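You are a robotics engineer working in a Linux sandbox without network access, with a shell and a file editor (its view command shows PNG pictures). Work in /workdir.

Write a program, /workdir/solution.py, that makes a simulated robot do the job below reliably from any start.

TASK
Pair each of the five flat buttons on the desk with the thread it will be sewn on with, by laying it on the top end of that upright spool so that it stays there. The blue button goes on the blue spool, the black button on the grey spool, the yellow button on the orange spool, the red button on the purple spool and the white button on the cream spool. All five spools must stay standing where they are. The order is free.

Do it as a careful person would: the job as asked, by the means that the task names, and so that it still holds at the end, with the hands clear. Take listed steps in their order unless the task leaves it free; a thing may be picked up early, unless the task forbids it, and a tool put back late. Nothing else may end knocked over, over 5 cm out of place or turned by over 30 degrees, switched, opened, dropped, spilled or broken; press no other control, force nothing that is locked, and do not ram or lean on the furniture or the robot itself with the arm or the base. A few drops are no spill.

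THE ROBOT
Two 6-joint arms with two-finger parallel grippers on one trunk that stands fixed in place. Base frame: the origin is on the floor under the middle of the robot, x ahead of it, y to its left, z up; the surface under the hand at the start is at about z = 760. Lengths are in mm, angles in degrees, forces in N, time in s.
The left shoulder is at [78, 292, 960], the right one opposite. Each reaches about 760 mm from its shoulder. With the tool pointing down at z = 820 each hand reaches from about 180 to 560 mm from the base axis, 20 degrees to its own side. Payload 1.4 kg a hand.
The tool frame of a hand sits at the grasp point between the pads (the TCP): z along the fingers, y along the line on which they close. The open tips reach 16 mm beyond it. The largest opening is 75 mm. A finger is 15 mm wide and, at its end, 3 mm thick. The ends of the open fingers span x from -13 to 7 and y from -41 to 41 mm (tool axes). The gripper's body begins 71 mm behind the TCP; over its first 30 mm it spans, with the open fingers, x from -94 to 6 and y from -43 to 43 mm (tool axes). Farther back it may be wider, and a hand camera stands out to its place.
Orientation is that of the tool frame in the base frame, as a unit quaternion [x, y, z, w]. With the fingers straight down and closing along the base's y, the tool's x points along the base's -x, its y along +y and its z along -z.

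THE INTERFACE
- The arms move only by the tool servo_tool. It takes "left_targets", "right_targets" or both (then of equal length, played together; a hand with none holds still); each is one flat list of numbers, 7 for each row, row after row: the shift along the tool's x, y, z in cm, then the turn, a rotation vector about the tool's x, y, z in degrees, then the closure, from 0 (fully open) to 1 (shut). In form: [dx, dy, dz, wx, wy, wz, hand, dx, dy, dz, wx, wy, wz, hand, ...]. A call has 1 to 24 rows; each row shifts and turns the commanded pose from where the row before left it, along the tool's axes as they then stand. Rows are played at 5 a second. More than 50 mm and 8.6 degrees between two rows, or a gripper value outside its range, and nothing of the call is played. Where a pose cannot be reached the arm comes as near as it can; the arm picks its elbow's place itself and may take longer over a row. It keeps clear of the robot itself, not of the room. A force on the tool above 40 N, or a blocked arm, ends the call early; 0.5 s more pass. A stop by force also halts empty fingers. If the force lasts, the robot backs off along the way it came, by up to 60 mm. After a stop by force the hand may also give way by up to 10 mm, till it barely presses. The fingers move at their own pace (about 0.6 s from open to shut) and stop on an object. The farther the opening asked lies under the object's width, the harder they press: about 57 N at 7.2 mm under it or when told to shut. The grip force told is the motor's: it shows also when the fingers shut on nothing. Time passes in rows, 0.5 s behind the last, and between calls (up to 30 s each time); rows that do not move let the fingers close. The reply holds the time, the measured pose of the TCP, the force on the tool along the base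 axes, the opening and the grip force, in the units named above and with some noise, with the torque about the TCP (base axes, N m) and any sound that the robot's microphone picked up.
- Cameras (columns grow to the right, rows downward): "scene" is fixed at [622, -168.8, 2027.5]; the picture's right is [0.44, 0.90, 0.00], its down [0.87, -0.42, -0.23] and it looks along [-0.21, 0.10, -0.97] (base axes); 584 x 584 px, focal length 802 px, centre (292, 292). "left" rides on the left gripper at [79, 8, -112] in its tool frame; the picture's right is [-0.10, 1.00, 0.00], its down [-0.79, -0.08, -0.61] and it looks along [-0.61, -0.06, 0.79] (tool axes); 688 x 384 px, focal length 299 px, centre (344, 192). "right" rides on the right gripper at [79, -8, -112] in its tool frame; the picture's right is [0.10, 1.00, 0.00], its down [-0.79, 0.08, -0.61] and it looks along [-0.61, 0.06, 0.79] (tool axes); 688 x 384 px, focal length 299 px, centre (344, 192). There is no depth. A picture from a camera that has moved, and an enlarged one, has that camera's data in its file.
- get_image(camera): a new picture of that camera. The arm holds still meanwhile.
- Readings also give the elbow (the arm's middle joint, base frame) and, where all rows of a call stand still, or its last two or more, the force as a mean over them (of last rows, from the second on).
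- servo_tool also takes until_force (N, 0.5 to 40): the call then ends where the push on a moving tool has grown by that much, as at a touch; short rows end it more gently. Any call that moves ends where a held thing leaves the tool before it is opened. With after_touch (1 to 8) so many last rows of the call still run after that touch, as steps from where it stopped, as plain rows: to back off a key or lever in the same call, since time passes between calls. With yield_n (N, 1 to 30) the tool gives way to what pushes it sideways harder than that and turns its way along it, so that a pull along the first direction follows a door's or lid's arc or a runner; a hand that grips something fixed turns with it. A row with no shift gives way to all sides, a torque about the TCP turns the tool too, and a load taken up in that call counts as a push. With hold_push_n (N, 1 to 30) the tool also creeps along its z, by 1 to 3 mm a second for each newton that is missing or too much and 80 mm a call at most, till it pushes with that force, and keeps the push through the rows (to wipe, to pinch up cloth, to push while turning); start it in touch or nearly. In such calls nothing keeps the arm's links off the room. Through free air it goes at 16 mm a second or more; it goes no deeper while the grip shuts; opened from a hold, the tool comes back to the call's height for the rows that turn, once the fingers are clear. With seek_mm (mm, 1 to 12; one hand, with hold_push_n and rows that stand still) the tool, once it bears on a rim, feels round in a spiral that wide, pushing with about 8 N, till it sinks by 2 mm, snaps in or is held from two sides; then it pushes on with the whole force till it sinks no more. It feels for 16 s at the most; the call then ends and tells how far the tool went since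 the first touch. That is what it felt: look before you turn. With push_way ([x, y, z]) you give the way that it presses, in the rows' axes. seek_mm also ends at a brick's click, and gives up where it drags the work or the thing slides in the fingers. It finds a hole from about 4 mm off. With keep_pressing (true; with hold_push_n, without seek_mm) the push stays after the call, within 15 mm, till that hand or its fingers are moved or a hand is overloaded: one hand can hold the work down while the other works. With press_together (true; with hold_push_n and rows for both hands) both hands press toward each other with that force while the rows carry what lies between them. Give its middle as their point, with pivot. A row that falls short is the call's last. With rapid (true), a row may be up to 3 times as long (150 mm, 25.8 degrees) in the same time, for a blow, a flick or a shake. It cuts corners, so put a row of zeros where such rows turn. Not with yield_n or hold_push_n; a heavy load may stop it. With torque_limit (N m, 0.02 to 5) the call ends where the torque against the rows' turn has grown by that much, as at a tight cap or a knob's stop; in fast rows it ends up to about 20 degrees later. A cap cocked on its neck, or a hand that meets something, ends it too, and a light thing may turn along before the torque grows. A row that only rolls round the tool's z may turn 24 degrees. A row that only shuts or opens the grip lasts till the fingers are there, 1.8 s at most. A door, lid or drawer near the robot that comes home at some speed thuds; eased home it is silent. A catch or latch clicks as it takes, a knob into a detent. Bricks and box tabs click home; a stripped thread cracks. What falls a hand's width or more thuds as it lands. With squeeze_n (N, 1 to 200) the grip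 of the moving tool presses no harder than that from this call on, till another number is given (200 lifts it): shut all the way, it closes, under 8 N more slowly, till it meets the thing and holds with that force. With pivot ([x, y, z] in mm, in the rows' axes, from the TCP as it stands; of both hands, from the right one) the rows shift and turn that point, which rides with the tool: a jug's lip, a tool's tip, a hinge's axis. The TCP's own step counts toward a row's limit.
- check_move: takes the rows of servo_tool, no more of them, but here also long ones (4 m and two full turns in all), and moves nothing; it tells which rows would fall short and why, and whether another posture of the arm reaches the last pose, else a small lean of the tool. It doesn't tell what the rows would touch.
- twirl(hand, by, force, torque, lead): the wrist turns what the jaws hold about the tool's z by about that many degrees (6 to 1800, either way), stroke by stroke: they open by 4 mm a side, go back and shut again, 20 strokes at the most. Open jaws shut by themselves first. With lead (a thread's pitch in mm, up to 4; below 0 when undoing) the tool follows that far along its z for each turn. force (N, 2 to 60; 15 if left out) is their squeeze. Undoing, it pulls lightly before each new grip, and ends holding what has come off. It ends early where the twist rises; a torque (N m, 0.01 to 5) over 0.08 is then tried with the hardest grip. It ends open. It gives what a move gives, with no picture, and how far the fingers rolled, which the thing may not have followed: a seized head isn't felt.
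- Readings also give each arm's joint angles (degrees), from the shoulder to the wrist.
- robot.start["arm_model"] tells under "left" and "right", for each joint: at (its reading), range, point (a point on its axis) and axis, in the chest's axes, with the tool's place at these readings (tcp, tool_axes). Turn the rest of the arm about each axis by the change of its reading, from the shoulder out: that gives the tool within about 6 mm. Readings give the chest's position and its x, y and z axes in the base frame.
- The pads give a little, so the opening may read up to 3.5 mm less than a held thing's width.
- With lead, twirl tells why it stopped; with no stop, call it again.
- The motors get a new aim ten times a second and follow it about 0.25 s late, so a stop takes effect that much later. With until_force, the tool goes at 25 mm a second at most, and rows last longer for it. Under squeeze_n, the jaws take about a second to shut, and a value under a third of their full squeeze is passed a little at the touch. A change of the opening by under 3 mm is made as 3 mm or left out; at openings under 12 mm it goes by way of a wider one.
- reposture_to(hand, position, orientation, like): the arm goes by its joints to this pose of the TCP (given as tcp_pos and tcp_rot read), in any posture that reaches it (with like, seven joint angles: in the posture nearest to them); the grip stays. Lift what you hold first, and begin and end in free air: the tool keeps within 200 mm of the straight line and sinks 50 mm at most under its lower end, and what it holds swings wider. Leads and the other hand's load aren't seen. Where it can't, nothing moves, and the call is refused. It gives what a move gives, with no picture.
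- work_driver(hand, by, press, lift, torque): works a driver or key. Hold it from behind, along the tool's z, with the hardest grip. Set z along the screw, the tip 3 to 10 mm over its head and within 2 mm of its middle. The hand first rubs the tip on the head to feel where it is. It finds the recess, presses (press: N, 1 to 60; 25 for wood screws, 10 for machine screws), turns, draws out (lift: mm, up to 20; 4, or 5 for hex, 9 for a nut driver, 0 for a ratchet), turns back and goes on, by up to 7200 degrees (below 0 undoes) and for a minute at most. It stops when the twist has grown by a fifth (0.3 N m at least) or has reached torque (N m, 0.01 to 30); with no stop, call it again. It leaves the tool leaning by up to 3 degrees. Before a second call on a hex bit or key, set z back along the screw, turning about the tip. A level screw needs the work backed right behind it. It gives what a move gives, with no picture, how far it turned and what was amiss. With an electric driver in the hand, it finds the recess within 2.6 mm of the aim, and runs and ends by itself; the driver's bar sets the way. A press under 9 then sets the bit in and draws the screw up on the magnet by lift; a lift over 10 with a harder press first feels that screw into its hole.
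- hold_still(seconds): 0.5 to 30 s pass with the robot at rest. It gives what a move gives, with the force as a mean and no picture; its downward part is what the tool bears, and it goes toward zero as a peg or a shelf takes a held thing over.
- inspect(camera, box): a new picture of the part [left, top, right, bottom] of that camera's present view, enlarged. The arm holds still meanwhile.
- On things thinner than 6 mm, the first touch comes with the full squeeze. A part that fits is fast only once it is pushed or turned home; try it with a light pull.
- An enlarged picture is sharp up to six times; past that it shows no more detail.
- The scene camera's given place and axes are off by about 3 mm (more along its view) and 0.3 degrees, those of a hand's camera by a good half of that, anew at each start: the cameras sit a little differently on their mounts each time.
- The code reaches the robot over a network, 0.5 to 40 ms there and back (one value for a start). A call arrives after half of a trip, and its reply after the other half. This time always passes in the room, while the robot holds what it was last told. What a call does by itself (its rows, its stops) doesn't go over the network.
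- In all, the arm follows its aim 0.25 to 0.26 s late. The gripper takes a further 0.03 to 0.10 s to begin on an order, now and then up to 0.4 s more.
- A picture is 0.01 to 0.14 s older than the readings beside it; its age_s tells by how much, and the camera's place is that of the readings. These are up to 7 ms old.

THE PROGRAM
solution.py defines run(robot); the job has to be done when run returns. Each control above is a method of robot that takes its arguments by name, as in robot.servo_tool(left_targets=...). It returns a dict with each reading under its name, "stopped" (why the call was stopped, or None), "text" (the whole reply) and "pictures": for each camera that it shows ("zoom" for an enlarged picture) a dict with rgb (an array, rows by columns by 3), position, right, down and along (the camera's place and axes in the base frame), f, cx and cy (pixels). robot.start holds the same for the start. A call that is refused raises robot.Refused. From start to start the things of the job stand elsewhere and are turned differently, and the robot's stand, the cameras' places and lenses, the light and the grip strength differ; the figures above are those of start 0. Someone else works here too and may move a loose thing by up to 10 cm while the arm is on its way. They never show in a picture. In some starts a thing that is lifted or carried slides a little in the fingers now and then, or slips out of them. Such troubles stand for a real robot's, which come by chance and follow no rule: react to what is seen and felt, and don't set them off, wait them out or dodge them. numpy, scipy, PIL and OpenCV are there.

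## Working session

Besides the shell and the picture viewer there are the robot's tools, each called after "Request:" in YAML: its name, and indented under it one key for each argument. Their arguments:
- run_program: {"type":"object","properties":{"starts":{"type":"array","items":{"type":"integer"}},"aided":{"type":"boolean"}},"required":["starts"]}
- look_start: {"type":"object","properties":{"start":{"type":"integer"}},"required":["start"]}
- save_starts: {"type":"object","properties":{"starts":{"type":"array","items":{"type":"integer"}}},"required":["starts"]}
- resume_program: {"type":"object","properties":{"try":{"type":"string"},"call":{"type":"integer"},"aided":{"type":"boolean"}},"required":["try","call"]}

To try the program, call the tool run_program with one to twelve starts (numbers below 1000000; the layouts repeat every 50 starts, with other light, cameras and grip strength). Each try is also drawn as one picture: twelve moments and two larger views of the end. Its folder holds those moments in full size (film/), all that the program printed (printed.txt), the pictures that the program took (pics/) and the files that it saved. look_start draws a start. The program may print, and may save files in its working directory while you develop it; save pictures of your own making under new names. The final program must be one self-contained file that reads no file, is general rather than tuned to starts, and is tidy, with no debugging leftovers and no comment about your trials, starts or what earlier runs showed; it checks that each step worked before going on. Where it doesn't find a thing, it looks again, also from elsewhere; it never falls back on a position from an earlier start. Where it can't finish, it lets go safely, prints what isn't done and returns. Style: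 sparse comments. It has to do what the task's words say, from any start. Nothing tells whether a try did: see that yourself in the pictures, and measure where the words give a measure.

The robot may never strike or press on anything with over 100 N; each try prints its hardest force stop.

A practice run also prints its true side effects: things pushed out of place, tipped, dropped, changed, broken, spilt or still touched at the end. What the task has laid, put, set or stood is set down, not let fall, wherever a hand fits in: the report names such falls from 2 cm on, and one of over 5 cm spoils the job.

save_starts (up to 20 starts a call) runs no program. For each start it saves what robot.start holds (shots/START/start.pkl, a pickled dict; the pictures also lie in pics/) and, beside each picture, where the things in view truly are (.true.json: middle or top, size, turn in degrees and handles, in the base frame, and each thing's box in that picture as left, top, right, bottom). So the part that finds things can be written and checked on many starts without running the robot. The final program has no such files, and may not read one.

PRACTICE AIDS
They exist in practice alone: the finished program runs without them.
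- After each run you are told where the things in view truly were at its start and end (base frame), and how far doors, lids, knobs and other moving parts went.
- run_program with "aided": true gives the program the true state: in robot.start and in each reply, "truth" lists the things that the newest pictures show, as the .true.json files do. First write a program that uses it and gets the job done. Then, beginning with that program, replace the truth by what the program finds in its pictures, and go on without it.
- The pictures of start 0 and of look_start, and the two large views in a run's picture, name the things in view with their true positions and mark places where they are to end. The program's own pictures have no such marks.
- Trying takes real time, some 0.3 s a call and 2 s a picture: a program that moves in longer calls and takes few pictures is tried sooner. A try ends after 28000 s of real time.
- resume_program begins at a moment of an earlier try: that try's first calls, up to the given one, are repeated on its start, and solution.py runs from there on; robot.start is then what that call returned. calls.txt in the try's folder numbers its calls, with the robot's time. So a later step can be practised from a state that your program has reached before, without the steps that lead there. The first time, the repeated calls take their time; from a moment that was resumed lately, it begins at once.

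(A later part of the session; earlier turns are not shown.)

```bash
cd /workdir && ls && cat src/d_arm.py && cat dbg.py
```

```text
an.py
an2.py
cal.pkl
cal.py
dbg.py
ds.py
dv.py
e1.py
e2.py
e3.py
e4.py
e5.py
ed.py
f0.pkl
f1.pkl
fit0.py
kin.py
ld.py
lg.py
mk.sh
mont.py
pics
rows.pkl
runs
sg.pkl
shots
show.py
solution.py
src
src_010
src_012
start0
t1.py
t10.py
t11.py
t12.py
t13.py
t14.py
t15.py
t16.py
t17.py
t18.py
t19.py
t2.py
t3.py
t4.py
t5.py
t6.py
t7.py
t8.py
t9.py
v
vv.py
xlib.py
z.pkl
def attitude(heading, tilt):
    """The tool's axes with level pads and the fingers leaning forward from straight down."""
    return turn([0, 0, heading]) @ turn([0, 180 - tilt, 0])


def finger(corners, side, opening):
    return (corners + [0, opening / 2, 0]) * [1, side, 1]


class Arm:
    """One arm: its kinematics, its motions, and the error of its readings against the map."""

    JOINTS = [0, 1, 3, 4, 5, 6]
    DEAD_BAND = np.array([0.15, 0.5, 0.25, 0.2, 0.15, 0.15])
    MOST_DOUBT = np.array([8.0] * 3 + [3.0] * 3)

    def __init__(self, robot, side):
        self.robot, self.side = robot, side
        self.outward = 1 if side == "left" else -1
        start = robot.start
        model = {key: np.array(value) for key, value in start["arm_model"][side].items()}
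        chest, chest_axes = np.array(start["chest position"]), np.array(start["chest axes"]).T
        self.zero, self.limits = model["at"][self.JOINTS], model["range"][self.JOINTS]
        self.joint_axes = unit(model["axis"][self.JOINTS] @ chest_axes.T)
        self.joint_points = model["point"][self.JOINTS] @ chest_axes.T + chest
        self.zero_pose = (chest + chest_axes @ model["tcp"],
                          Rotation.from_matrix(chest_axes @ model["tool_axes"].T).as_matrix())
        self.take_reading(start)
        self.aim, self.gap = self.reading, FULL_OPENING
        camera, (p, r) = View(start["pictures"][side]), self.reading
        self.camera_place, self.camera_axes = r.T @ (camera.eye - p), camera.axes @ r
        self.lead = np.outer([-1, 1], self.DEAD_BAND)  # by how much each joint trails, going down and up
        self.forget_error()
        self.mount_shift = np.zeros(3)  # the camera's true place less its given one, in the tool frame
        self.held = None  # place and axis of the held button in the tool frame
        self.grip = None  # its key, and the place and tilt at which it was picked
        self.parked = self.calibrated = False

    def forget_error(self):
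        self.shift, self.twist, self.doubt = np.zeros(3), np.eye(3), np.diag(self.MOST_DOUBT ** 2)

    def take_reading(self, reply):
        self.reading = (np.array(reply[f"{self.side}_tcp_pos"], float),
                        Rotation.from_quat(reply[f"{self.side}_tcp_rot"]).as_matrix())
        self.joints = np.array(reply[f"{self.side}_joint angles"], float)[self.JOINTS]
        self.opening, self.upthrust = reply[f"{self.side}_opening"], reply[f"{self.side}_force"][2]

    @property
    def rotation(self):
        return self.reading[1] @ self.twist

    @property
    def holding(self):
        return self.held is not None and self.opening > 2

    def to_map(self, points):
        return self.reading[0] + self.shift + points @ self.rotation.T

    def to_tool(self, points):
        return (points - self.reading[0] - self.shift) @ self.rotation

    def reading_for(self, point, place, rotation):
        """What the arm reads when a point of the tool is at this place on the map."""
        return place - rotation @ point - self.shift, rotation @ self.twist.T

    def correct(self, error, doubt):
        self.shift = self.shift + error[:3]
        self.twist = self.reading[1].T @ turn(error[3:]) @ self.rotation
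        self.doubt = doubt

    def forward(self, joints):
        r, t, axes, points = np.eye(3), np.zeros(3), [], []
        for axis, point, angle in zip(self.joint_axes, self.joint_points, joints - self.zero):
            axes.append(r @ axis)
            points.append(r @ point + t)
            step = turn(axes[-1] * angle)
            r, t = step @ r, step @ (t - points[-1]) + points[-1]
        p = r @ self.zero_pose[0] + t
        return p, r @ self.zero_pose[1], np.vstack([np.cross(np.radians(axes), p - points).T, np.transpose(axes)])

    def inverse(self, p, r, joints):
        for _ in range(25):
            at, facing, slope = self.forward(joints)
            miss = np.r_[p - at, turn_of(r @ facing.T)]
            if np.abs(miss).max() < 0.002:
                return joints
            step = np.linalg.lstsq(slope, miss, rcond=None)[0]
            joints = joints + step / max(1, np.abs(step).max() / 20)
        return None

    def bearing(self, place):
        d = place - self.joint_points[0]
        return np.degrees(np.arctan2(d[1], d[0]))

    def posture(self, point, place, rotation):
        """Joint angles for a pose, or None if it lies near a limit or needs a straight arm."""
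        seed = np.array([-self.outward * self.bearing(place), 25, 95, 30, 90, 0])
        joints = self.inverse(*self.reading_for(point, place, rotation), seed)
        if joints is None or joints[2] < 32 or np.any(np.abs(joints - self.limits.mean(axis=1))
                                                      > np.ptp(self.limits, axis=1) / 2 - 4):
            return None
        return joints

    def play(self, rows, aim, **options):
        closure = float(np.clip(1 - self.gap / FULL_OPENING, 0, 1))
        targets = [float(value) for row in rows for value in (*row, closure)]
        before = self.reading
        reply = self.robot.servo_tool(**{f"{self.side}_targets": targets}, **options)
        self.take_reading(reply)
        self.aim, self.parked = self.reading if reply["stopped"] else aim, False
        moved = np.linalg.norm(self.reading[0] - before[0])
        turned = np.linalg.norm(turn_of(self.reading[1] @ before[1].T))
        sideways = unit(np.cross(UP, self.reading[0] - self.joint_points[0]))
        drift, swivel = 0.25 + 0.02 * moved + 0.06 * turned, 0.15 + 0.004 * moved + 0.03 * turned
        self.doubt = self.doubt + np.diag([drift ** 2] * 3 + [swivel ** 2] * 3)
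        self.doubt[:3, :3] += 2.0 ** 2 * np.outer(sideways, sideways)  # play in the first joint
        cap = np.minimum(self.MOST_DOUBT / np.sqrt(np.diag(self.doubt)), 1)
        self.doubt *= np.outer(cap, cap)
        if reply["stopped"]:
            raise Setback(f"the {self.side} arm was stopped: {reply['stopped']}")

    def glide(self, p, r, pace):
        """Shifts the commanded pose along a line, easing in and out, and lets the arm settle; pace is in mm a row."""
        p0, r0 = self.aim
        spin = turn_of(r0.T @ r)
        count = int(np.ceil(1.5 * max(np.linalg.norm(p - p0) / pace, np.linalg.norm(spin) / 8, 0.1)))
        rest = [[0] * 6] * (2 if pace < 30 else 4)
        if count + len(rest) > 24:
            self.glide((p0 + p) / 2, r0 @ turn(spin / 2), pace)
            return self.glide(p, r, pace)
        s = np.linspace(0, 1, count + 1)
        s = s * s * (3 - 2 * s)
        rows = [[*(r0 @ turn(spin * a)).T @ (p - p0) * (b - a) / 10, *spin * (b - a)] for a, b in zip(s, s[1:])]
        self.play(rows + rest, (p, r))

    def travel(self, point, place, rotation, pace=45):
        self.lead = np.outer([-1, 1], self.DEAD_BAND)
        self.glide(*self.reading_for(point, place, rotation), pace)

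    def step(self, point, place, rotation, pace=12, learn=0.6):
        """A short move, aimed beyond its goal by what the joints' friction will take."""
        start = self.inverse(*self.reading, self.joints)
        goal = self.inverse(*self.reading_for(point, place, rotation), self.joints)
        if start is None or goal is None:
            raise Setback(f"the {self.side} arm cannot reach {np.round(place)}")
        ways = np.array([goal < start - 0.05, goal > start + 0.05])
        lead = np.where(ways.any(axis=0), (ways * self.lead).sum(axis=0), self.lead.mean(axis=0))
        self.glide(*self.forward(goal + lead)[:2], pace)
        end = self.inverse(*self.reading, self.joints)
        self.trace = start, goal, lead, end
        if end is not None:
            stuck = np.abs(end - start) < 0.2 * np.abs(goal - start)
            more = learn * (goal - end + stuck * np.sign(goal - start) * 0.15)
            self.lead = np.sort(np.clip(self.lead + ways * more, -2, 2), axis=0)

    def touch_down(self, point, place, rotation):
        """Lowers the hand in short steps until the desk stops it, then eases the pressure."""
        self.step(point, place + 3 * UP, rotation, learn=0)
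        for depth in (0, 2.5, 5, 7.5, 10):
            before = self.reading[0][2]
            self.step(point, place - depth * UP, rotation, learn=0)
            stalled = before - self.reading[0][2] < 1 and (self.to_map(point) - place)[2] < 0.6 * depth - 0.5
            if depth >= 5 and stalled and self.upthrust > 3.5:
                break
        self.step(point, np.r_[place[:2], self.to_map(point)[2] - 1.2], rotation, learn=0)

    def set_gap(self, gap, **options):
        self.gap = gap
        self.play([[0] * 6] * 2, self.aim, **options)

    def rise(self):
        """Lifts the fingers straight up to where they clear the spools."""
        tip = self.to_map(TIP)
        if tip[2] < TRAVEL_HEIGHT - 12:
            self.step(TIP, np.r_[tip[:2], TRAVEL_HEIGHT], self.rotation, pace=20, learn=0)

    def park(self):
        if not self.parked:
            self.rise()
            self.gap = FULL_OPENING
            tip = self.to_map(TIP)
            if tip[2] < 900 and abs(tip[1]) < 400:
                self.travel(TIP, np.r_[tip[:2] + 0.2 * (self.joint_points[0] - tip)[:2], 910], self.rotation)
            self.travel(TIP, np.array([225, 500 * self.outward, 960]), attitude(50 * self.outward, 0))
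            self.parked = True
            if np.linalg.norm(self.shift) > 20 or np.linalg.norm(turn_of(self.twist)) > 9:
                self.forget_error()

    def look(self, middle=None, span=None, masked=True):
        """A picture in the map's frame, with the hand masked; enlarged to a span round a place if given."""
        if middle is None:
            picture = self.robot.get_image(camera=self.side)["pictures"][self.side]
        else:
            whole = self.robot.start["pictures"][self.side]
            x, y, depth = self.camera_axes @ (self.to_tool(middle) - self.camera_place)
            size = np.array(whole["rgb"].shape[1::-1])
            half = size / 2 * np.clip(whole["f"] * span / max(depth, 50) / size[1], 1 / 6, 1)
            centre = np.clip([whole["cx"], whole["cy"]] + whole["f"] * np.array([x, y]) / max(depth, 50),
                             half, size - half)
            box = [float(value) for value in (*(centre - half), *(centre + half))]
            picture = self.robot.inspect(camera=self.side, box=box)["pictures"]["zoom"]
        view = View(picture)
        r = view.axes.T @ self.camera_axes
        self.reading = view.eye - r @ self.camera_place, r
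        view.displace(self.rotation @ r.T, self.reading[0], self.shift + self.rotation @ self.mount_shift)
        if masked:
            for side in (-1, 1):
                view.hide(self.to_map(finger(FINGER_END, side, self.opening)), 1)
                view.hide(self.to_map(finger(FINGER_ROOT, side, self.opening)), 2)
            view.hide(self.to_map(PALM), 2)
            if self.held:
                view.hide(self.to_map(turned_points(RIM[0], *self.held)), 0.8)
        return view

    def calibrate(self):
        """Finds the camera's true place on the hand from the outlines of the open fingers."""
        def outlines(place, _):
            for side in (-1, 1):
                corners = place + finger(FINGER_OUTLINE, side, FULL_OPENING) @ self.rotation.T
                yield *along_path(view, corners, 90, closed=False), 0

        view = self.look(self.to_map(np.array([-2.0, 0, 9])), 64, masked=False)
        guesses = [self.to_map(np.array([x, y, 0])) for x in (-2.5, 0, 2.5) for y in (-2, 0, 2)]
        s = max((fit_outlines(view, "hand", outlines, guess, UP, 0.01, 3) for guess in guesses), key=lambda s: s.merit)
        shift = self.to_tool(s.place)
        if s.support.min() > 0.7 and np.linalg.norm(shift) < 12:
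            self.mount_shift, self.calibrated = -shift, True




# ---- debug wrapper
import time,pickle,traceback
np.set_printoptions(suppress=True,precision=1,linewidth=200)
LOG=[];T0=time.time();STATE={'truth':None,'n':0,'t':0}
def _draw(v,s,gain=1.5,out=260):
    c=v.project(s.place-(0 if s.kind=='button' else 25)*s.axis); w=(22 if s.kind=='button' else 42)*s.scale; z=out/2/w
    M=np.array([[z,0,out/2-z*c[0]],[0,z,out/2-z*c[1]]])
    im=cv2.warpAffine(np.clip(v.rgb[:,:,::-1]*gain,0,255).astype(np.uint8),M,(out,out),flags=cv2.INTER_AREA)
    for pts,nor,sg in silhouettes(v,SHAPE[s.kind],s.place,s.axis):
        u=v.project(pts)
        for p,ok in zip(u@M[:,:2].T+M[:,2],v.shows(u)): cv2.circle(im,(int(p[0]*8),int(p[1]*8)),6,(0,255,0) if ok else (0,0,255),-1,cv2.LINE_AA,3)
    cv2.putText(im,str(STATE['n']),(3,14),0,0.5,(255,255,255))
    return im
def _s(s): return f"{s.kind} {s.place} lean{turn_between(s.axis,UP)[:2]} sup{(s.support*100).astype(int)} vis{(s.visible*100).astype(int)} m{s.merit:.2f}"+('' if s.colour is None else f" col{np.round(s.colour*100).astype(int)}")
def _wrap(cls,name,after=None,before=None):
    f=getattr(cls,name)
    def g(*a,**k):
        if before: before(*a,**k)
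        r=f(*a,**k)
        if after: after(r,*a,**k)
        return r
    setattr(cls,name,g)
IMS=[]
def _look(v,arm,*a,**k):
    STATE['view']=v;STATE['n']+=1
    LOG.append(dict(n=STATE['n'],jpg=cv2.imencode('.png',v.rgb.astype(np.uint8))[1],eye=v.eye,axes=v.axes,f=v.f,centre=v.centre,hidden=cv2.imencode('.png',v.hidden)[1],tcp=arm.to_map(np.zeros(3)),rot=arm.rotation,opening=arm.opening,held=arm.held,side=arm.side,places=dict(STATE['job'].desk.places),args=a,truth=STATE['truth']))
_wrap(Arm,'look',_look)
def _reg0(d,arm,seen,sure): STATE['old']=(arm.shift.copy(),arm.rotation.copy(),dict(d.places))
def _reg(r,d,arm,seen,sure):
    o=STATE['old']
    for k,s in seen.items():
        print(f"   #{STATE['n']} {'ok ' if k in r else 'OUT'} {k[1]} {_s(s)} mv{(d.places[k]-o[2].get(k,d.places[k]))[:2] if k in d.places else ''}")
        if sure: IMS.append(_draw(STATE['view'],s))
    print(f"   #{STATE['n']} dshift{arm.shift-o[0]} dtw{turn_of(arm.rotation@o[1].T)} shift{arm.shift} sd{np.sqrt(np.diag(arm.doubt))}")
_wrap(Desk,'register',_reg,_reg0)
STEPS=[]
def _step(r,arm,point,place,rotation,**k):
    STEPS.append((arm.side,arm.trace,k,arm.to_map(point)-place,STATE['t']))
    print(f"  step to {place} miss{arm.to_map(point)-place} rot{turn_of(arm.rotation@rotation.T)} F{STATE['reply'][arm.side+'_force']}")
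_wrap(Arm,'step',_step)
_wrap(Arm,'travel',lambda r,arm,point,place,rotation,**k:print(f"  travel {arm.side} to {place} miss{arm.to_map(point)-place} t={STATE['t']}"))
_wrap(Arm,'set_gap',lambda r,arm,gap,**k:print(f"  gap {gap} -> {arm.opening} force {STATE['reply'][arm.side+'_finger_force']}",_tr()))
_wrap(Job,'plan',lambda r,j,name,arms:print('PLAN',name,r[0].side,r[1],round(r[2]),'real',round(time.time()-T0)))
def _hold(r,j,arm,**k):
    s=j.last
    print(f"   #{STATE['n']} HELD {arm.held[0]} axis{arm.held[1]*57.3} fit{arm.to_tool(s.place)} {(s.axis@arm.rotation*57.3)[:2]} open {arm.opening} sup{s.support[0]:.2f} m{s.merit:.2f}"); IMS.append(_draw(STATE['view'],s))
_m=measure
def measure(*a,**k):
    STATE['s']=_m(*a,**k); return STATE['s']
def _la(r,j,arm,key,*a):
    if not r: print(f"   #{STATE['n']} LOOKFAIL {key} {_s(j.last)}"); IMS.append(255-_draw(STATE['view'],j.last))
_wrap(Job,'look_at',_la)
_wrap(Job,'check_hold',_hold)
_wrap(Arm,'calibrate',lambda r,arm:print(f"  #{STATE['n']} CALIB {arm.side} {arm.calibrated} {arm.mount_shift}"))
def _home(r,j,arm,key,point,rotation,height,*a,**k): print(f"  HOME {key[1]} h={height} {r} miss{arm.to_map(point)-j.desk.places[key]-height*UP}")
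_wrap(Job,'home_in',_home)
def _fix(r,j,arm,key): print(f"   target in tool {arm.to_tool(j.desk.places[key])} tip z {arm.to_map(TIP)[2]-DESK:.1f}")
_wrap(Job,'fix_on',_fix)
def _tr():
    return ''
def _ident(r,d,seen,doubt):
    for s in seen:
        k=[k for k in r if r[k] is s]
        if not k or doubt<10: print('    seen',k[0][1] if k else '-----',_s(s))
_wrap(Desk,'identify',_ident)
_wrap(Desk,'survey',lambda r,d:print('SURVEY lost',d.lost,'paired',[n for n in PAIRS if d.paired(n)],'real',round(time.time()-T0)))
_wrap(Job,'__init__',before=lambda j,r:STATE.update(job=j))
class Spy:
    def __init__(s,r): s.r=r
    def __getattr__(s,n):
        f=getattr(s.r,n)
        if n in('start','Refused'): return f
        def g(*a,**k):
            x=f(*a,**k)
            if 'truth' in x: STATE['truth']=x['truth']
            if 't' in x: STATE['reply']=x;STATE['t']=x['t']
            if x.get('stopped') or 'sound' in x.get('text','').lower() or 'hear' in x.get('text','').lower(): print('!!!!',n,x['text'][:600])
            return x
        return g
_run=run
_print=print;_OUT=[]
def print(*a):
    t=' '.join(map(str,a)); _OUT.append(t)
    if not t.startswith((' ','PLAN','SURVEY','the ')) or 'NOT' in t or ';' in t: _print(t[:300])
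def run(robot):
    try: _run(Spy(robot))
    except Exception: print(traceback.format_exc()[-290:]); _OUT.append(traceback.format_exc())
    pickle.dump(LOG,open('log.pkl','wb')); pickle.dump(STEPS,open('steps.pkl','wb'))
    for p in range(0,len(IMS),30):
        ims=IMS[p:p+30]; ims+=[np.zeros_like(ims[0])]*(-len(ims)%6)
        cv2.imwrite(f'fits{p//30}.jpg',np.vstack([np.hstack(ims[i:i+6]) for i in range(0,len(ims),6)]))
    print(('.'*99+'\n')*0+'end real',round(time.time()-T0),'t',STATE['t'])
    open('log.txt','w').write('\n'.join(_OUT))
```

```bash
cd /workdir && cat src/a_head.py src/f_job.py
```

```text
"""Lay each button on the top end of its spool.

The scene camera maps the desk. A hand's camera then measures, against that map, where the
hand truly is, and guides the last millimetres. Lengths are in mm, angles in degrees.
"""
from dataclasses import dataclass

import cv2
import numpy as np
from scipy.optimize import linear_sum_assignment
from scipy.spatial.transform import Rotation

PAIRS = {"blue": "blue", "black": "grey", "yellow": "orange", "red": "purple", "white": "cream"}

# Brightness, redness and yellowness against the grey desk, as logarithms.
COLOURS = {
    ("button", "blue"): (0.1, -0.6, -0.65), ("spool", "blue"): (-0.35, -0.3, -0.7),
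    ("button", "black"): (-0.6, -0.07, -0.13), ("spool", "grey"): (-0.45, -0.05, -0.1),
    ("button", "yellow"): (0.4, 0.14, 0.9), ("spool", "orange"): (-0.1, 0.55, 0.55),
    ("button", "red"): (0.0, 0.9, -0.04), ("spool", "purple"): (-0.45, 0.3, -0.7),
    ("button", "white"): (0.5, -0.03, -0.06), ("spool", "cream"): (-0.08, 0.01, 0.09),
}

UP = np.array([0.0, 0.0, 1.0])
DESK = 760.0
BUTTON_RADIUS, BUTTON_HALF = 10.7, 1.9
SPOOL_RADIUS, SPOOL_HEIGHT = 12.5, 58.0
# A button's place is its middle, a spool's the middle of its top end.
LEVEL = {"button": DESK + BUTTON_HALF, "spool": DESK + SPOOL_HEIGHT}
LAID = LEVEL["spool"] + BUTTON_HALF
WORK_AREA = np.array([[190.0, -480.0], [700.0, 480.0]])

# Outlines: circles as (radius, height), +1 / -1 if paler / darker inside, number of edge samples.
RIM = ([(9.4, -1.9), (10.73, -1.0), (10.6, 0.0), (10.14, 1.0), (9.2, 1.9)], 0, 64)
CORE = ([(6.81, 0.0), (6.81, -3.06)], 1, 48)
BORE = ([(5.46, 0.0)], -1, 24)
SHOULDER = ([(11.25, -3.48)], 0, 32)
THREAD = ([(11.25, -3.48), (12.47, -6.1), (12.47, -52.2), (11.07, -54.9)], 0, 96)
SHAPE = {"button": [RIM], "spool": [CORE, BORE, THREAD, SHOULDER]}

# Corners in the tool frame; a finger's y counts outward from its pad. TIP lies between the lowest two.
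TIP = np.array([6.0, 0.0, 16.2])
FINGER_OUTLINE = np.array([[6, 7.43, -10], [6, 2.86, 15.58], [6, 1.98, 16.36], [5.29, 0, 16.15],
                           [-4.35, 0, 16.14], [-5.96, 0, 15.21], [-18.4, 0, 1.35]])
FINGER_END = np.array([[6, 0, 16], [6, 3, 16], [-4, 3, 16], [-4, 0, 16],
                       [6, 0, -10], [6, 7, -10], [-31, 7, -10], [-31, 0, -10]], float)
FINGER_ROOT = np.vstack([FINGER_END[4:], [[6, 0, -60], [6, 25, -60], [-83, 25, -60], [-83, 0, -60]]])
PALM = np.array([[x, y, z] for z in (-62, -100) for x in (-94, 6) for y in (-55, 55)], float)
CAMERA = np.array([[x, y, z] for x, z in ((6, -95), (100, -92), (118, -118)) for y in (-32, 32)], float)
FULL_OPENING, PICK_GAP, RELEASE_GAP = 75.0, 34.0, 40.0
GRIP_HEIGHT = 1.1  # of a button's middle over fingertips that rest on the desk
TRAVEL_HEIGHT = LAID + 42
SQUEEZE = 25
TRIES = 5


class Setback(Exception):
    """A step did not work out; the job goes on from a new look at the desk."""


def unit(v):
    return v / np.linalg.norm(v, axis=-1, keepdims=True)


def turn(vector):
    return Rotation.from_rotvec(vector, degrees=True).as_matrix()


def turn_of(matrix):
    return Rotation.from_matrix(matrix).as_rotvec(degrees=True)


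def turn_between(a, b):
    axis = np.cross(a, b)
    sine = np.linalg.norm(axis)
    return axis / max(sine, 1e-9) * np.degrees(np.arctan2(sine, a @ b))


def lean(axis):
    return np.linalg.norm(turn_between(axis, UP))


def across(axis):
    a = unit(np.cross([0, 1, 0] if abs(axis[1]) < 0.8 else [1, 0, 0], axis))
    return a, np.cross(axis, a)


def apart(a, b):
    return np.linalg.norm((np.asarray(a)[..., :2] - np.asarray(b)[..., :2]), axis=-1)


def square(place, half):
    return np.array([place[:2] - half, place[:2] + half])


def turned_points(circles, place, axis):
    a, b = across(axis)
    angle = np.linspace(0, 2 * np.pi, 72, endpoint=False)[:, None]
    ring = np.cos(angle) * a + np.sin(angle) * b
    return np.concatenate([place + r * ring + h * axis for r, h in circles])


def hand_points(opening):
    """Points all over the underside of the fingers, the palm and the camera, from between the tips."""
    def fill(corners):
        a, b = (corners[i] for i in np.triu_indices(len(corners), 1))
        return np.vstack([a + share * (b - a) for share in np.linspace(0, 1, 9)])

    parts = [finger(corners, side, opening) for corners in (FINGER_END, FINGER_ROOT) for side in (-1, 1)]
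    return np.unique(np.vstack([fill(part) for part in parts + [PALM[:4], CAMERA]]), axis=0) - TIP


def at_height(place, z):
    return np.r_[place[:2], z]


class Job:
    def __init__(self, robot):
        self.arms = [Arm(robot, side) for side in ("left", "right")]
        self.desk = Desk(robot)
        self.body = np.vstack([hand_points(gap) for gap in (2 * BUTTON_RADIUS, RELEASE_GAP)])
        self.confirmed = set()  # laid buttons that a hand has seen since anything was last handled
        self.setbacks = Setback, robot.Refused

    # Looking

    def look_at(self, arm, key, place, level):
        """A close look at one thing; tells whether it is there."""
        reach = min(6 + 2 * np.sqrt(np.diag(arm.doubt)[:3].max()), 22)
        middle, span = (place, 34 + 2 * reach) if key[0] == "button" else (place - 22 * UP, 70 + 2 * reach)
        view = arm.look(middle, span)
        fits = [measure(view, key[0], place, reach=r, depth=r / 200) for r in (2.5, reach)]
        s = max(fits, key=lambda s: s.sound + s.merit - 0.004 * np.linalg.norm(s.place - place))
        self.last = s
        s.colour, s.level = colour_of(view, s), level
        if not s.sound:
            return False
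        if key not in self.desk.places or np.linalg.norm(s.place - self.desk.places[key]) > 12:
            if s.support[0] < 0.75 or s.colour is None or not has_colour(s, key):
                return False
        return key in self.desk.register(arm, {key: s}, sure=True)

    def look_around(self, arm, place, wanted=None):
        """A wide look from the hand, and a close one at what matters and seems out of place; returns what was found."""
        seen = self.desk.identify(sightings(arm.look(), square(place, 200), raised=True), 20)
        for name in filter(self.desk.paired, PAIRS):
            seen.pop(("spool", PAIRS[name]), None)
        from_hand = {key: arm.to_tool(s.place) for key, s in seen.items()}
        found = self.desk.register(arm, seen, sure=False)
        for key, s in seen.items():
            if key not in found and (key == wanted or key in self.desk.lost or s.level > LEVEL["button"]):
                if self.look_at(arm, key, arm.to_map(from_hand[key]), s.level):
                    found.add(key)
        return found

    def fix_on(self, arm, key):
        """Measures the hand against a thing that should be where the map has it."""
        place = self.desk.places[key]
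        if not (self.look_at(arm, key, place, place[2]) or key in self.look_around(arm, place, key)):
            self.desk.lost.add(key)
            raise Setback(f"the {key[1]} {key[0]} is not where it was")
        self.expect(key, place)

    def expect(self, key, place):
        if np.linalg.norm(self.desk.places[key] - place) > 10:
            raise Setback(f"the {key[1]} {key[0]} has moved")

    def view_from(self, arm, place, wanted=None):
        """Looks at a place from a little short of it, high above the spools."""
        heading = 0.6 * arm.bearing(place)
        for tilt, back in [(5, 90), (5, 50), (5, 10), (20, 90), (35, 110), (45, 180)]:
            rotation = attitude(heading, tilt)
            spot = at_height(place - back * turn([0, 0, heading])[:, 0], TRAVEL_HEIGHT + 8)
            if (spot[0] > 250 or back == 10) and arm.posture(TIP, spot, rotation) is not None:
                for other in self.arms:
                    if other is not arm:
                        other.park()
                arm.rise()
                arm.travel(TIP, spot, rotation)
                if not arm.calibrated and arm.gap == FULL_OPENING:
                    arm.calibrate()
                return self.look_around(arm, place, wanted)
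        return set()

    def search(self, key, arm=None, most=16):
        """Looks for a lost thing with the hands' cameras, first near where it was."""
        spots = [np.array([x, y, DESK]) for x in (340, 470, 600) for y in range(-360, 361, 180)]
        if key in self.desk.places:
            last = self.desk.places[key]
            spots = [last] + sorted(spots, key=lambda spot: apart(spot, last))
        for spot in spots[:most]:
            if key in self.desk.lost:
                self.view_from(arm or self.arms[int(spot[1] < 0)], spot)
        if key in self.desk.lost:
            raise Setback(f"the {key[1]} {key[0]} cannot be found")

    # Planning

    def best_heading(self, arm, key, place, tilt):
        """Cost and heading of the roomiest way to bring the fingertips to a place at a thing."""
        usual, options = 0.6 * arm.bearing(place), []
        line_of_sight = np.linspace(0, 1, 20)[:, None] * (arm.camera_place - TIP)
        for heading in usual + np.arange(-80, 81, 8):
            room, sight = (self.desk.clearance(place + points @ attitude(heading, tilt).T, key)
                           for points in (self.body, line_of_sight))
            if room > 1:
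                cost = max(15 - room, 0) ** 2 + 5 * max(11 - sight, 0) + ((heading - usual) / 12) ** 2
                options.append((cost, heading))
        for cost, heading in sorted(options):
            if all(arm.posture(TIP, at_height(place, z), attitude(heading, tilt)) is not None
                   for z in (TRAVEL_HEIGHT, place[2])):
                return cost, heading
        return np.inf, None

    def plan(self, name, arms):
        """Arm, tilt and heading to pick a button; the tilt stays, so it must reach the spool too."""
        button, spool = ("button", name), ("spool", PAIRS[name])
        top, spot = self.desk.places[spool], at_height(self.desk.places[button], DESK)
        least, best = np.inf, None
        for arm in sorted(arms, key=lambda arm: apart(top, arm.joint_points[0])):
            for tilt in (12, 18, 6, 24, 30, 36, 42):
                cost = ((tilt - 12) / 5) ** 2 + apart(top, arm.joint_points[0]) / 10
                if cost < least:
                    cost += self.best_heading(arm, spool, top, tilt)[0]
                if cost < least:
                    more, heading = self.best_heading(arm, button, spot, tilt)
                    if cost + more < least:
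                        least, best = cost + more, (arm, tilt, heading)
        if best is None:
            raise Setback(f"no hand can get at the {name} button and reach its spool")
        return best

    # Handling

    def offset(self, arm, key, point):
        return arm.to_map(point) - self.desk.places[key]

    def home_in(self, arm, key, point, rotation, height, within):
        """Brings a point of the tool to a height over a thing, by sight."""
        for attempt in range(8):
            arm.step(point, self.desk.places[key] + height * UP, rotation)
            self.fix_on(arm, key)
            miss = self.offset(arm, key, point) - height * UP
            if max(np.linalg.norm(miss[:2]) / within, abs(miss[2]) / (2 + 0.1 * height)) < 1 + 0.15 * attempt:
                return
        raise Setback(f"the {arm.side} hand does not settle over the {key[1]} {key[0]}")

    def check_hold(self, arm, lifted=True):
        """Measures where the button sits between the fingers."""
        if not 18 < arm.opening < 23:
            raise Setback("the fingers do not hold the button by its rim")
        place, axis = arm.to_map(arm.held[0]), arm.rotation @ arm.held[1]
        view = arm.look(place, 48, masked=False)
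        fits = [measure(view, "button", place, turn(angle * arm.rotation[:, 1]) @ axis, 9, 0.05, 8)
                for angle in (0, -5, 5, -12, 12, -22, 22)]
        s = max(fits, key=lambda s: s.merit - 0.01 * np.linalg.norm(s.place - place))
        if s.sound:
            # The picture tells the direction well and the range poorly: keep the height unless the button has slid.
            ray = unit(s.place - view.eye)
            slid = lifted * 1.5 * max(np.linalg.norm(np.cross(ray, s.place - place)) - 0.8, 0)
            back = (ray * [1, 1, 5]) @ (place - s.place) / ((ray * [1, 1, 5]) @ ray)
            place = s.place + ray * (back - np.clip(back, -slid, slid))
            axis = s.axis if np.linalg.norm(turn_between(axis, s.axis)) > 8 else unit(2 * axis + s.axis)
            arm.held = arm.to_tool(place), arm.rotation.T @ axis
        self.last = s

    def pick(self, name):
        key = ("button", name)
        arm = self.plan(name, self.arms)[0]
        if key not in self.view_from(arm, self.desk.places[key], key):
            self.fix_on(arm, key)
        _, tilt, heading = self.plan(name, [arm])
        rotation = attitude(heading, tilt)
        # The middle of the strip of the leaning pads that is level with the button's rim.
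        grip = TIP + attitude(0, tilt).T @ [0.5 + min(1.4 / np.tan(np.radians(2 * tilt)), 4), 0, GRIP_HEIGHT]
        place = at_height(self.desk.places[key], LEVEL["button"])
        self.expect(key, place)
        arm.gap = PICK_GAP
        arm.travel(grip, at_height(place, TRAVEL_HEIGHT), rotation)
        arm.step(grip, at_height(place, LAID + 22), rotation)
        self.look_around(arm, place, key)
        self.expect(key, place)
        if self.desk.clearance(at_height(place, DESK) + self.body @ rotation.T, key) < -1:
            raise Setback(f"there is no room at the {name} button")
        self.home_in(arm, key, grip, rotation, 68, 3)
        self.home_in(arm, key, grip, rotation, 35, 2.5)
        for attempt in range(4):
            self.home_in(arm, key, grip, rotation, 10, 1.5)
            arm.touch_down(grip, self.desk.places[key], rotation)
            self.fix_on(arm, key)
            miss = turn([0, 0, heading]).T @ self.offset(arm, key, grip)
            if np.all(np.abs(miss) < np.array([1.8, 2.5, 2.5]) * (1 + 0.2 * attempt)):
                break
            arm.step(grip, arm.to_map(grip) + 10 * UP, rotation, learn=0)
        else:
            raise Setback(f"the fingers do not come down round the {name} button")
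        arm.set_gap(0, squeeze_n=SQUEEZE)
        if not 19.5 < arm.opening < 22.5:
            raise Setback(f"the fingers have not shut on the {name} button")
        place = self.desk.places.pop(key)
        arm.held = arm.to_tool(at_height(place, arm.to_map(grip)[2])) * [1, 0, 1], arm.rotation.T @ UP
        arm.grip = key, place, tilt
        self.check_hold(arm, lifted=False)
        arm.rise()
        self.check_hold(arm)
        return arm

    def level_attitude(self, arm, key):
        """An attitude in which the held button lies about level over a spool, and the fingertips clear the thread."""
        (place, axis), tilt = arm.held, arm.grip[2]
        pitch = np.degrees(np.arctan2(-axis[0], -axis[2]))
        level = pitch if abs(pitch - tilt) > 6 else tilt
        for tilt in np.clip(level + np.array([0, 5, -5, 10, -10]), -5, 45):
            heading = self.best_heading(arm, key, self.desk.places[key], tilt)[1]
            if heading is not None:
                rotation = attitude(heading, tilt)
                if lean(rotation @ axis) < 12 and (rotation @ (place - TIP))[2] < BUTTON_HALF + 3:
                    return rotation
        raise Setback(f"the {arm.side} hand cannot bring the button level over the {key[1]} spool")

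    def lower_onto(self, arm, key):
        """Brings the held button to just above a spool's top."""
        def underside():
            return arm.held[0] - BUTTON_HALF * arm.held[1]

        def check_level():
            self.check_hold(arm)
            if lean(rotation @ arm.held[1]) > 15:
                raise Setback("the button has turned in the fingers")

        self.search(key, arm, most=5)
        rotation = self.level_attitude(arm, key)
        arm.rise()
        place = self.desk.places[key]
        arm.travel(arm.held[0], at_height(place, TRAVEL_HEIGHT), rotation)
        self.look_around(arm, place, key)
        self.expect(key, place)
        check_level()
        self.home_in(arm, key, underside(), rotation, 24, 2)
        for _ in range(4):
            check_level()
            self.home_in(arm, key, underside(), rotation, 9, 1.3)
            for _ in range(6):
                gap = self.offset(arm, key, underside())[2]
                if gap < 2:
                    break
                arm.step(underside(), self.desk.places[key] + max(gap - 3.5, 1) * UP, rotation)
            check_level()
            self.fix_on(arm, key)
            miss = self.offset(arm, key, underside())
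            if np.linalg.norm(miss[:2]) < 2 and miss[2] < 3.2:
                return
            arm.step(TIP, arm.to_map(TIP) + 12 * UP, rotation, learn=0)
        raise Setback(f"the button does not come to rest over the {key[1]} spool")

    def let_go(self, arm, gap, place):
        """Opens the fingers, and enters where the button that they had is to be expected."""
        if arm.held:
            self.desk.places[arm.grip[0]], arm.held = place, None
        arm.set_gap(gap)

    def lay(self, arm, name):
        button, spool = ("button", name), ("spool", PAIRS[name])
        for attempts_left in range(4, -1, -1):
            try:
                self.lower_onto(arm, spool)
                break
            except Setback as setback:
                if not attempts_left or not arm.holding:
                    raise
                print(f"{setback}; coming in again")
                arm.rise()
        self.let_go(arm, RELEASE_GAP, at_height(self.desk.places[spool], LAID))
        arm.rise()
        self.fix_on(arm, button)

    def put_back(self, arm):
        """Sets the held button down on the desk, where it came from or on a free spot near by."""
        key, origin, tilt = arm.grip
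        self.view_from(arm, origin)
        for shift in [(0, 0), *((x, y) for y in (0, 40, -40, 80, -80) for x in (20, -20, 50))]:
            spot = np.r_[origin[:2] + shift, DESK]
            heading = self.best_heading(arm, key, spot, tilt)[1]
            if heading is not None and self.desk.clearance(spot[None], key) > 15:
                break
        else:
            raise Setback("there is no free spot for the button")
        rotation, spot = attitude(heading, tilt), at_height(spot, LEVEL["button"])
        arm.rise()
        arm.travel(arm.held[0], at_height(spot, TRAVEL_HEIGHT), rotation)
        for height in (80, 60, 30, 12):
            arm.step(arm.held[0], spot + height * UP, rotation)
            if height >= 60:
                self.look_around(arm, spot)
        arm.touch_down(arm.held[0], spot, rotation)
        self.let_go(arm, PICK_GAP, spot)

    def pair(self, name, again):
        button, spool = ("button", name), ("spool", PAIRS[name])
        if again:
            self.desk.lost.add(button)
        self.search(button)
        self.search(spool)
        if self.desk.paired(name):
            self.confirmed.add(name)
        else:
            self.confirmed.clear()
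            self.lay(self.pick(name), name)

    def clear_hands(self):
        """Puts down what is held and parks the arms."""
        for arm in self.arms:
            for _ in range(3):
                try:
                    if arm.holding:
                        self.put_back(arm)
                    elif arm.gap < PICK_GAP:
                        self.let_go(arm, PICK_GAP, arm.held and arm.grip[1])
                    arm.park()
                    break
                except self.setbacks as setback:
                    print(setback)

    def done(self, name):
        return self.desk.paired(name) and (name in self.confirmed or ("button", name) not in self.desk.lost)


def run(robot):
    job = Job(robot)
    tries = dict.fromkeys(PAIRS, 0)
    while True:
        job.clear_hands()
        job.desk.survey()
        waiting = [name for name in PAIRS if not job.done(name) and tries[name] < TRIES]
        if not waiting:
            break
        name = min(waiting, key=lambda name: (job.desk.paired(name), tries[name]))
        tries[name] += 1
        try:
            job.pair(name, again=tries[name] > 1)
        except job.setbacks as setback:
            print(f"{name} button: {setback}")
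    for name, spool in PAIRS.items():
        print(f"the {name} button {'lies' if job.done(name) else 'is NOT'} on the {spool} spool")
```

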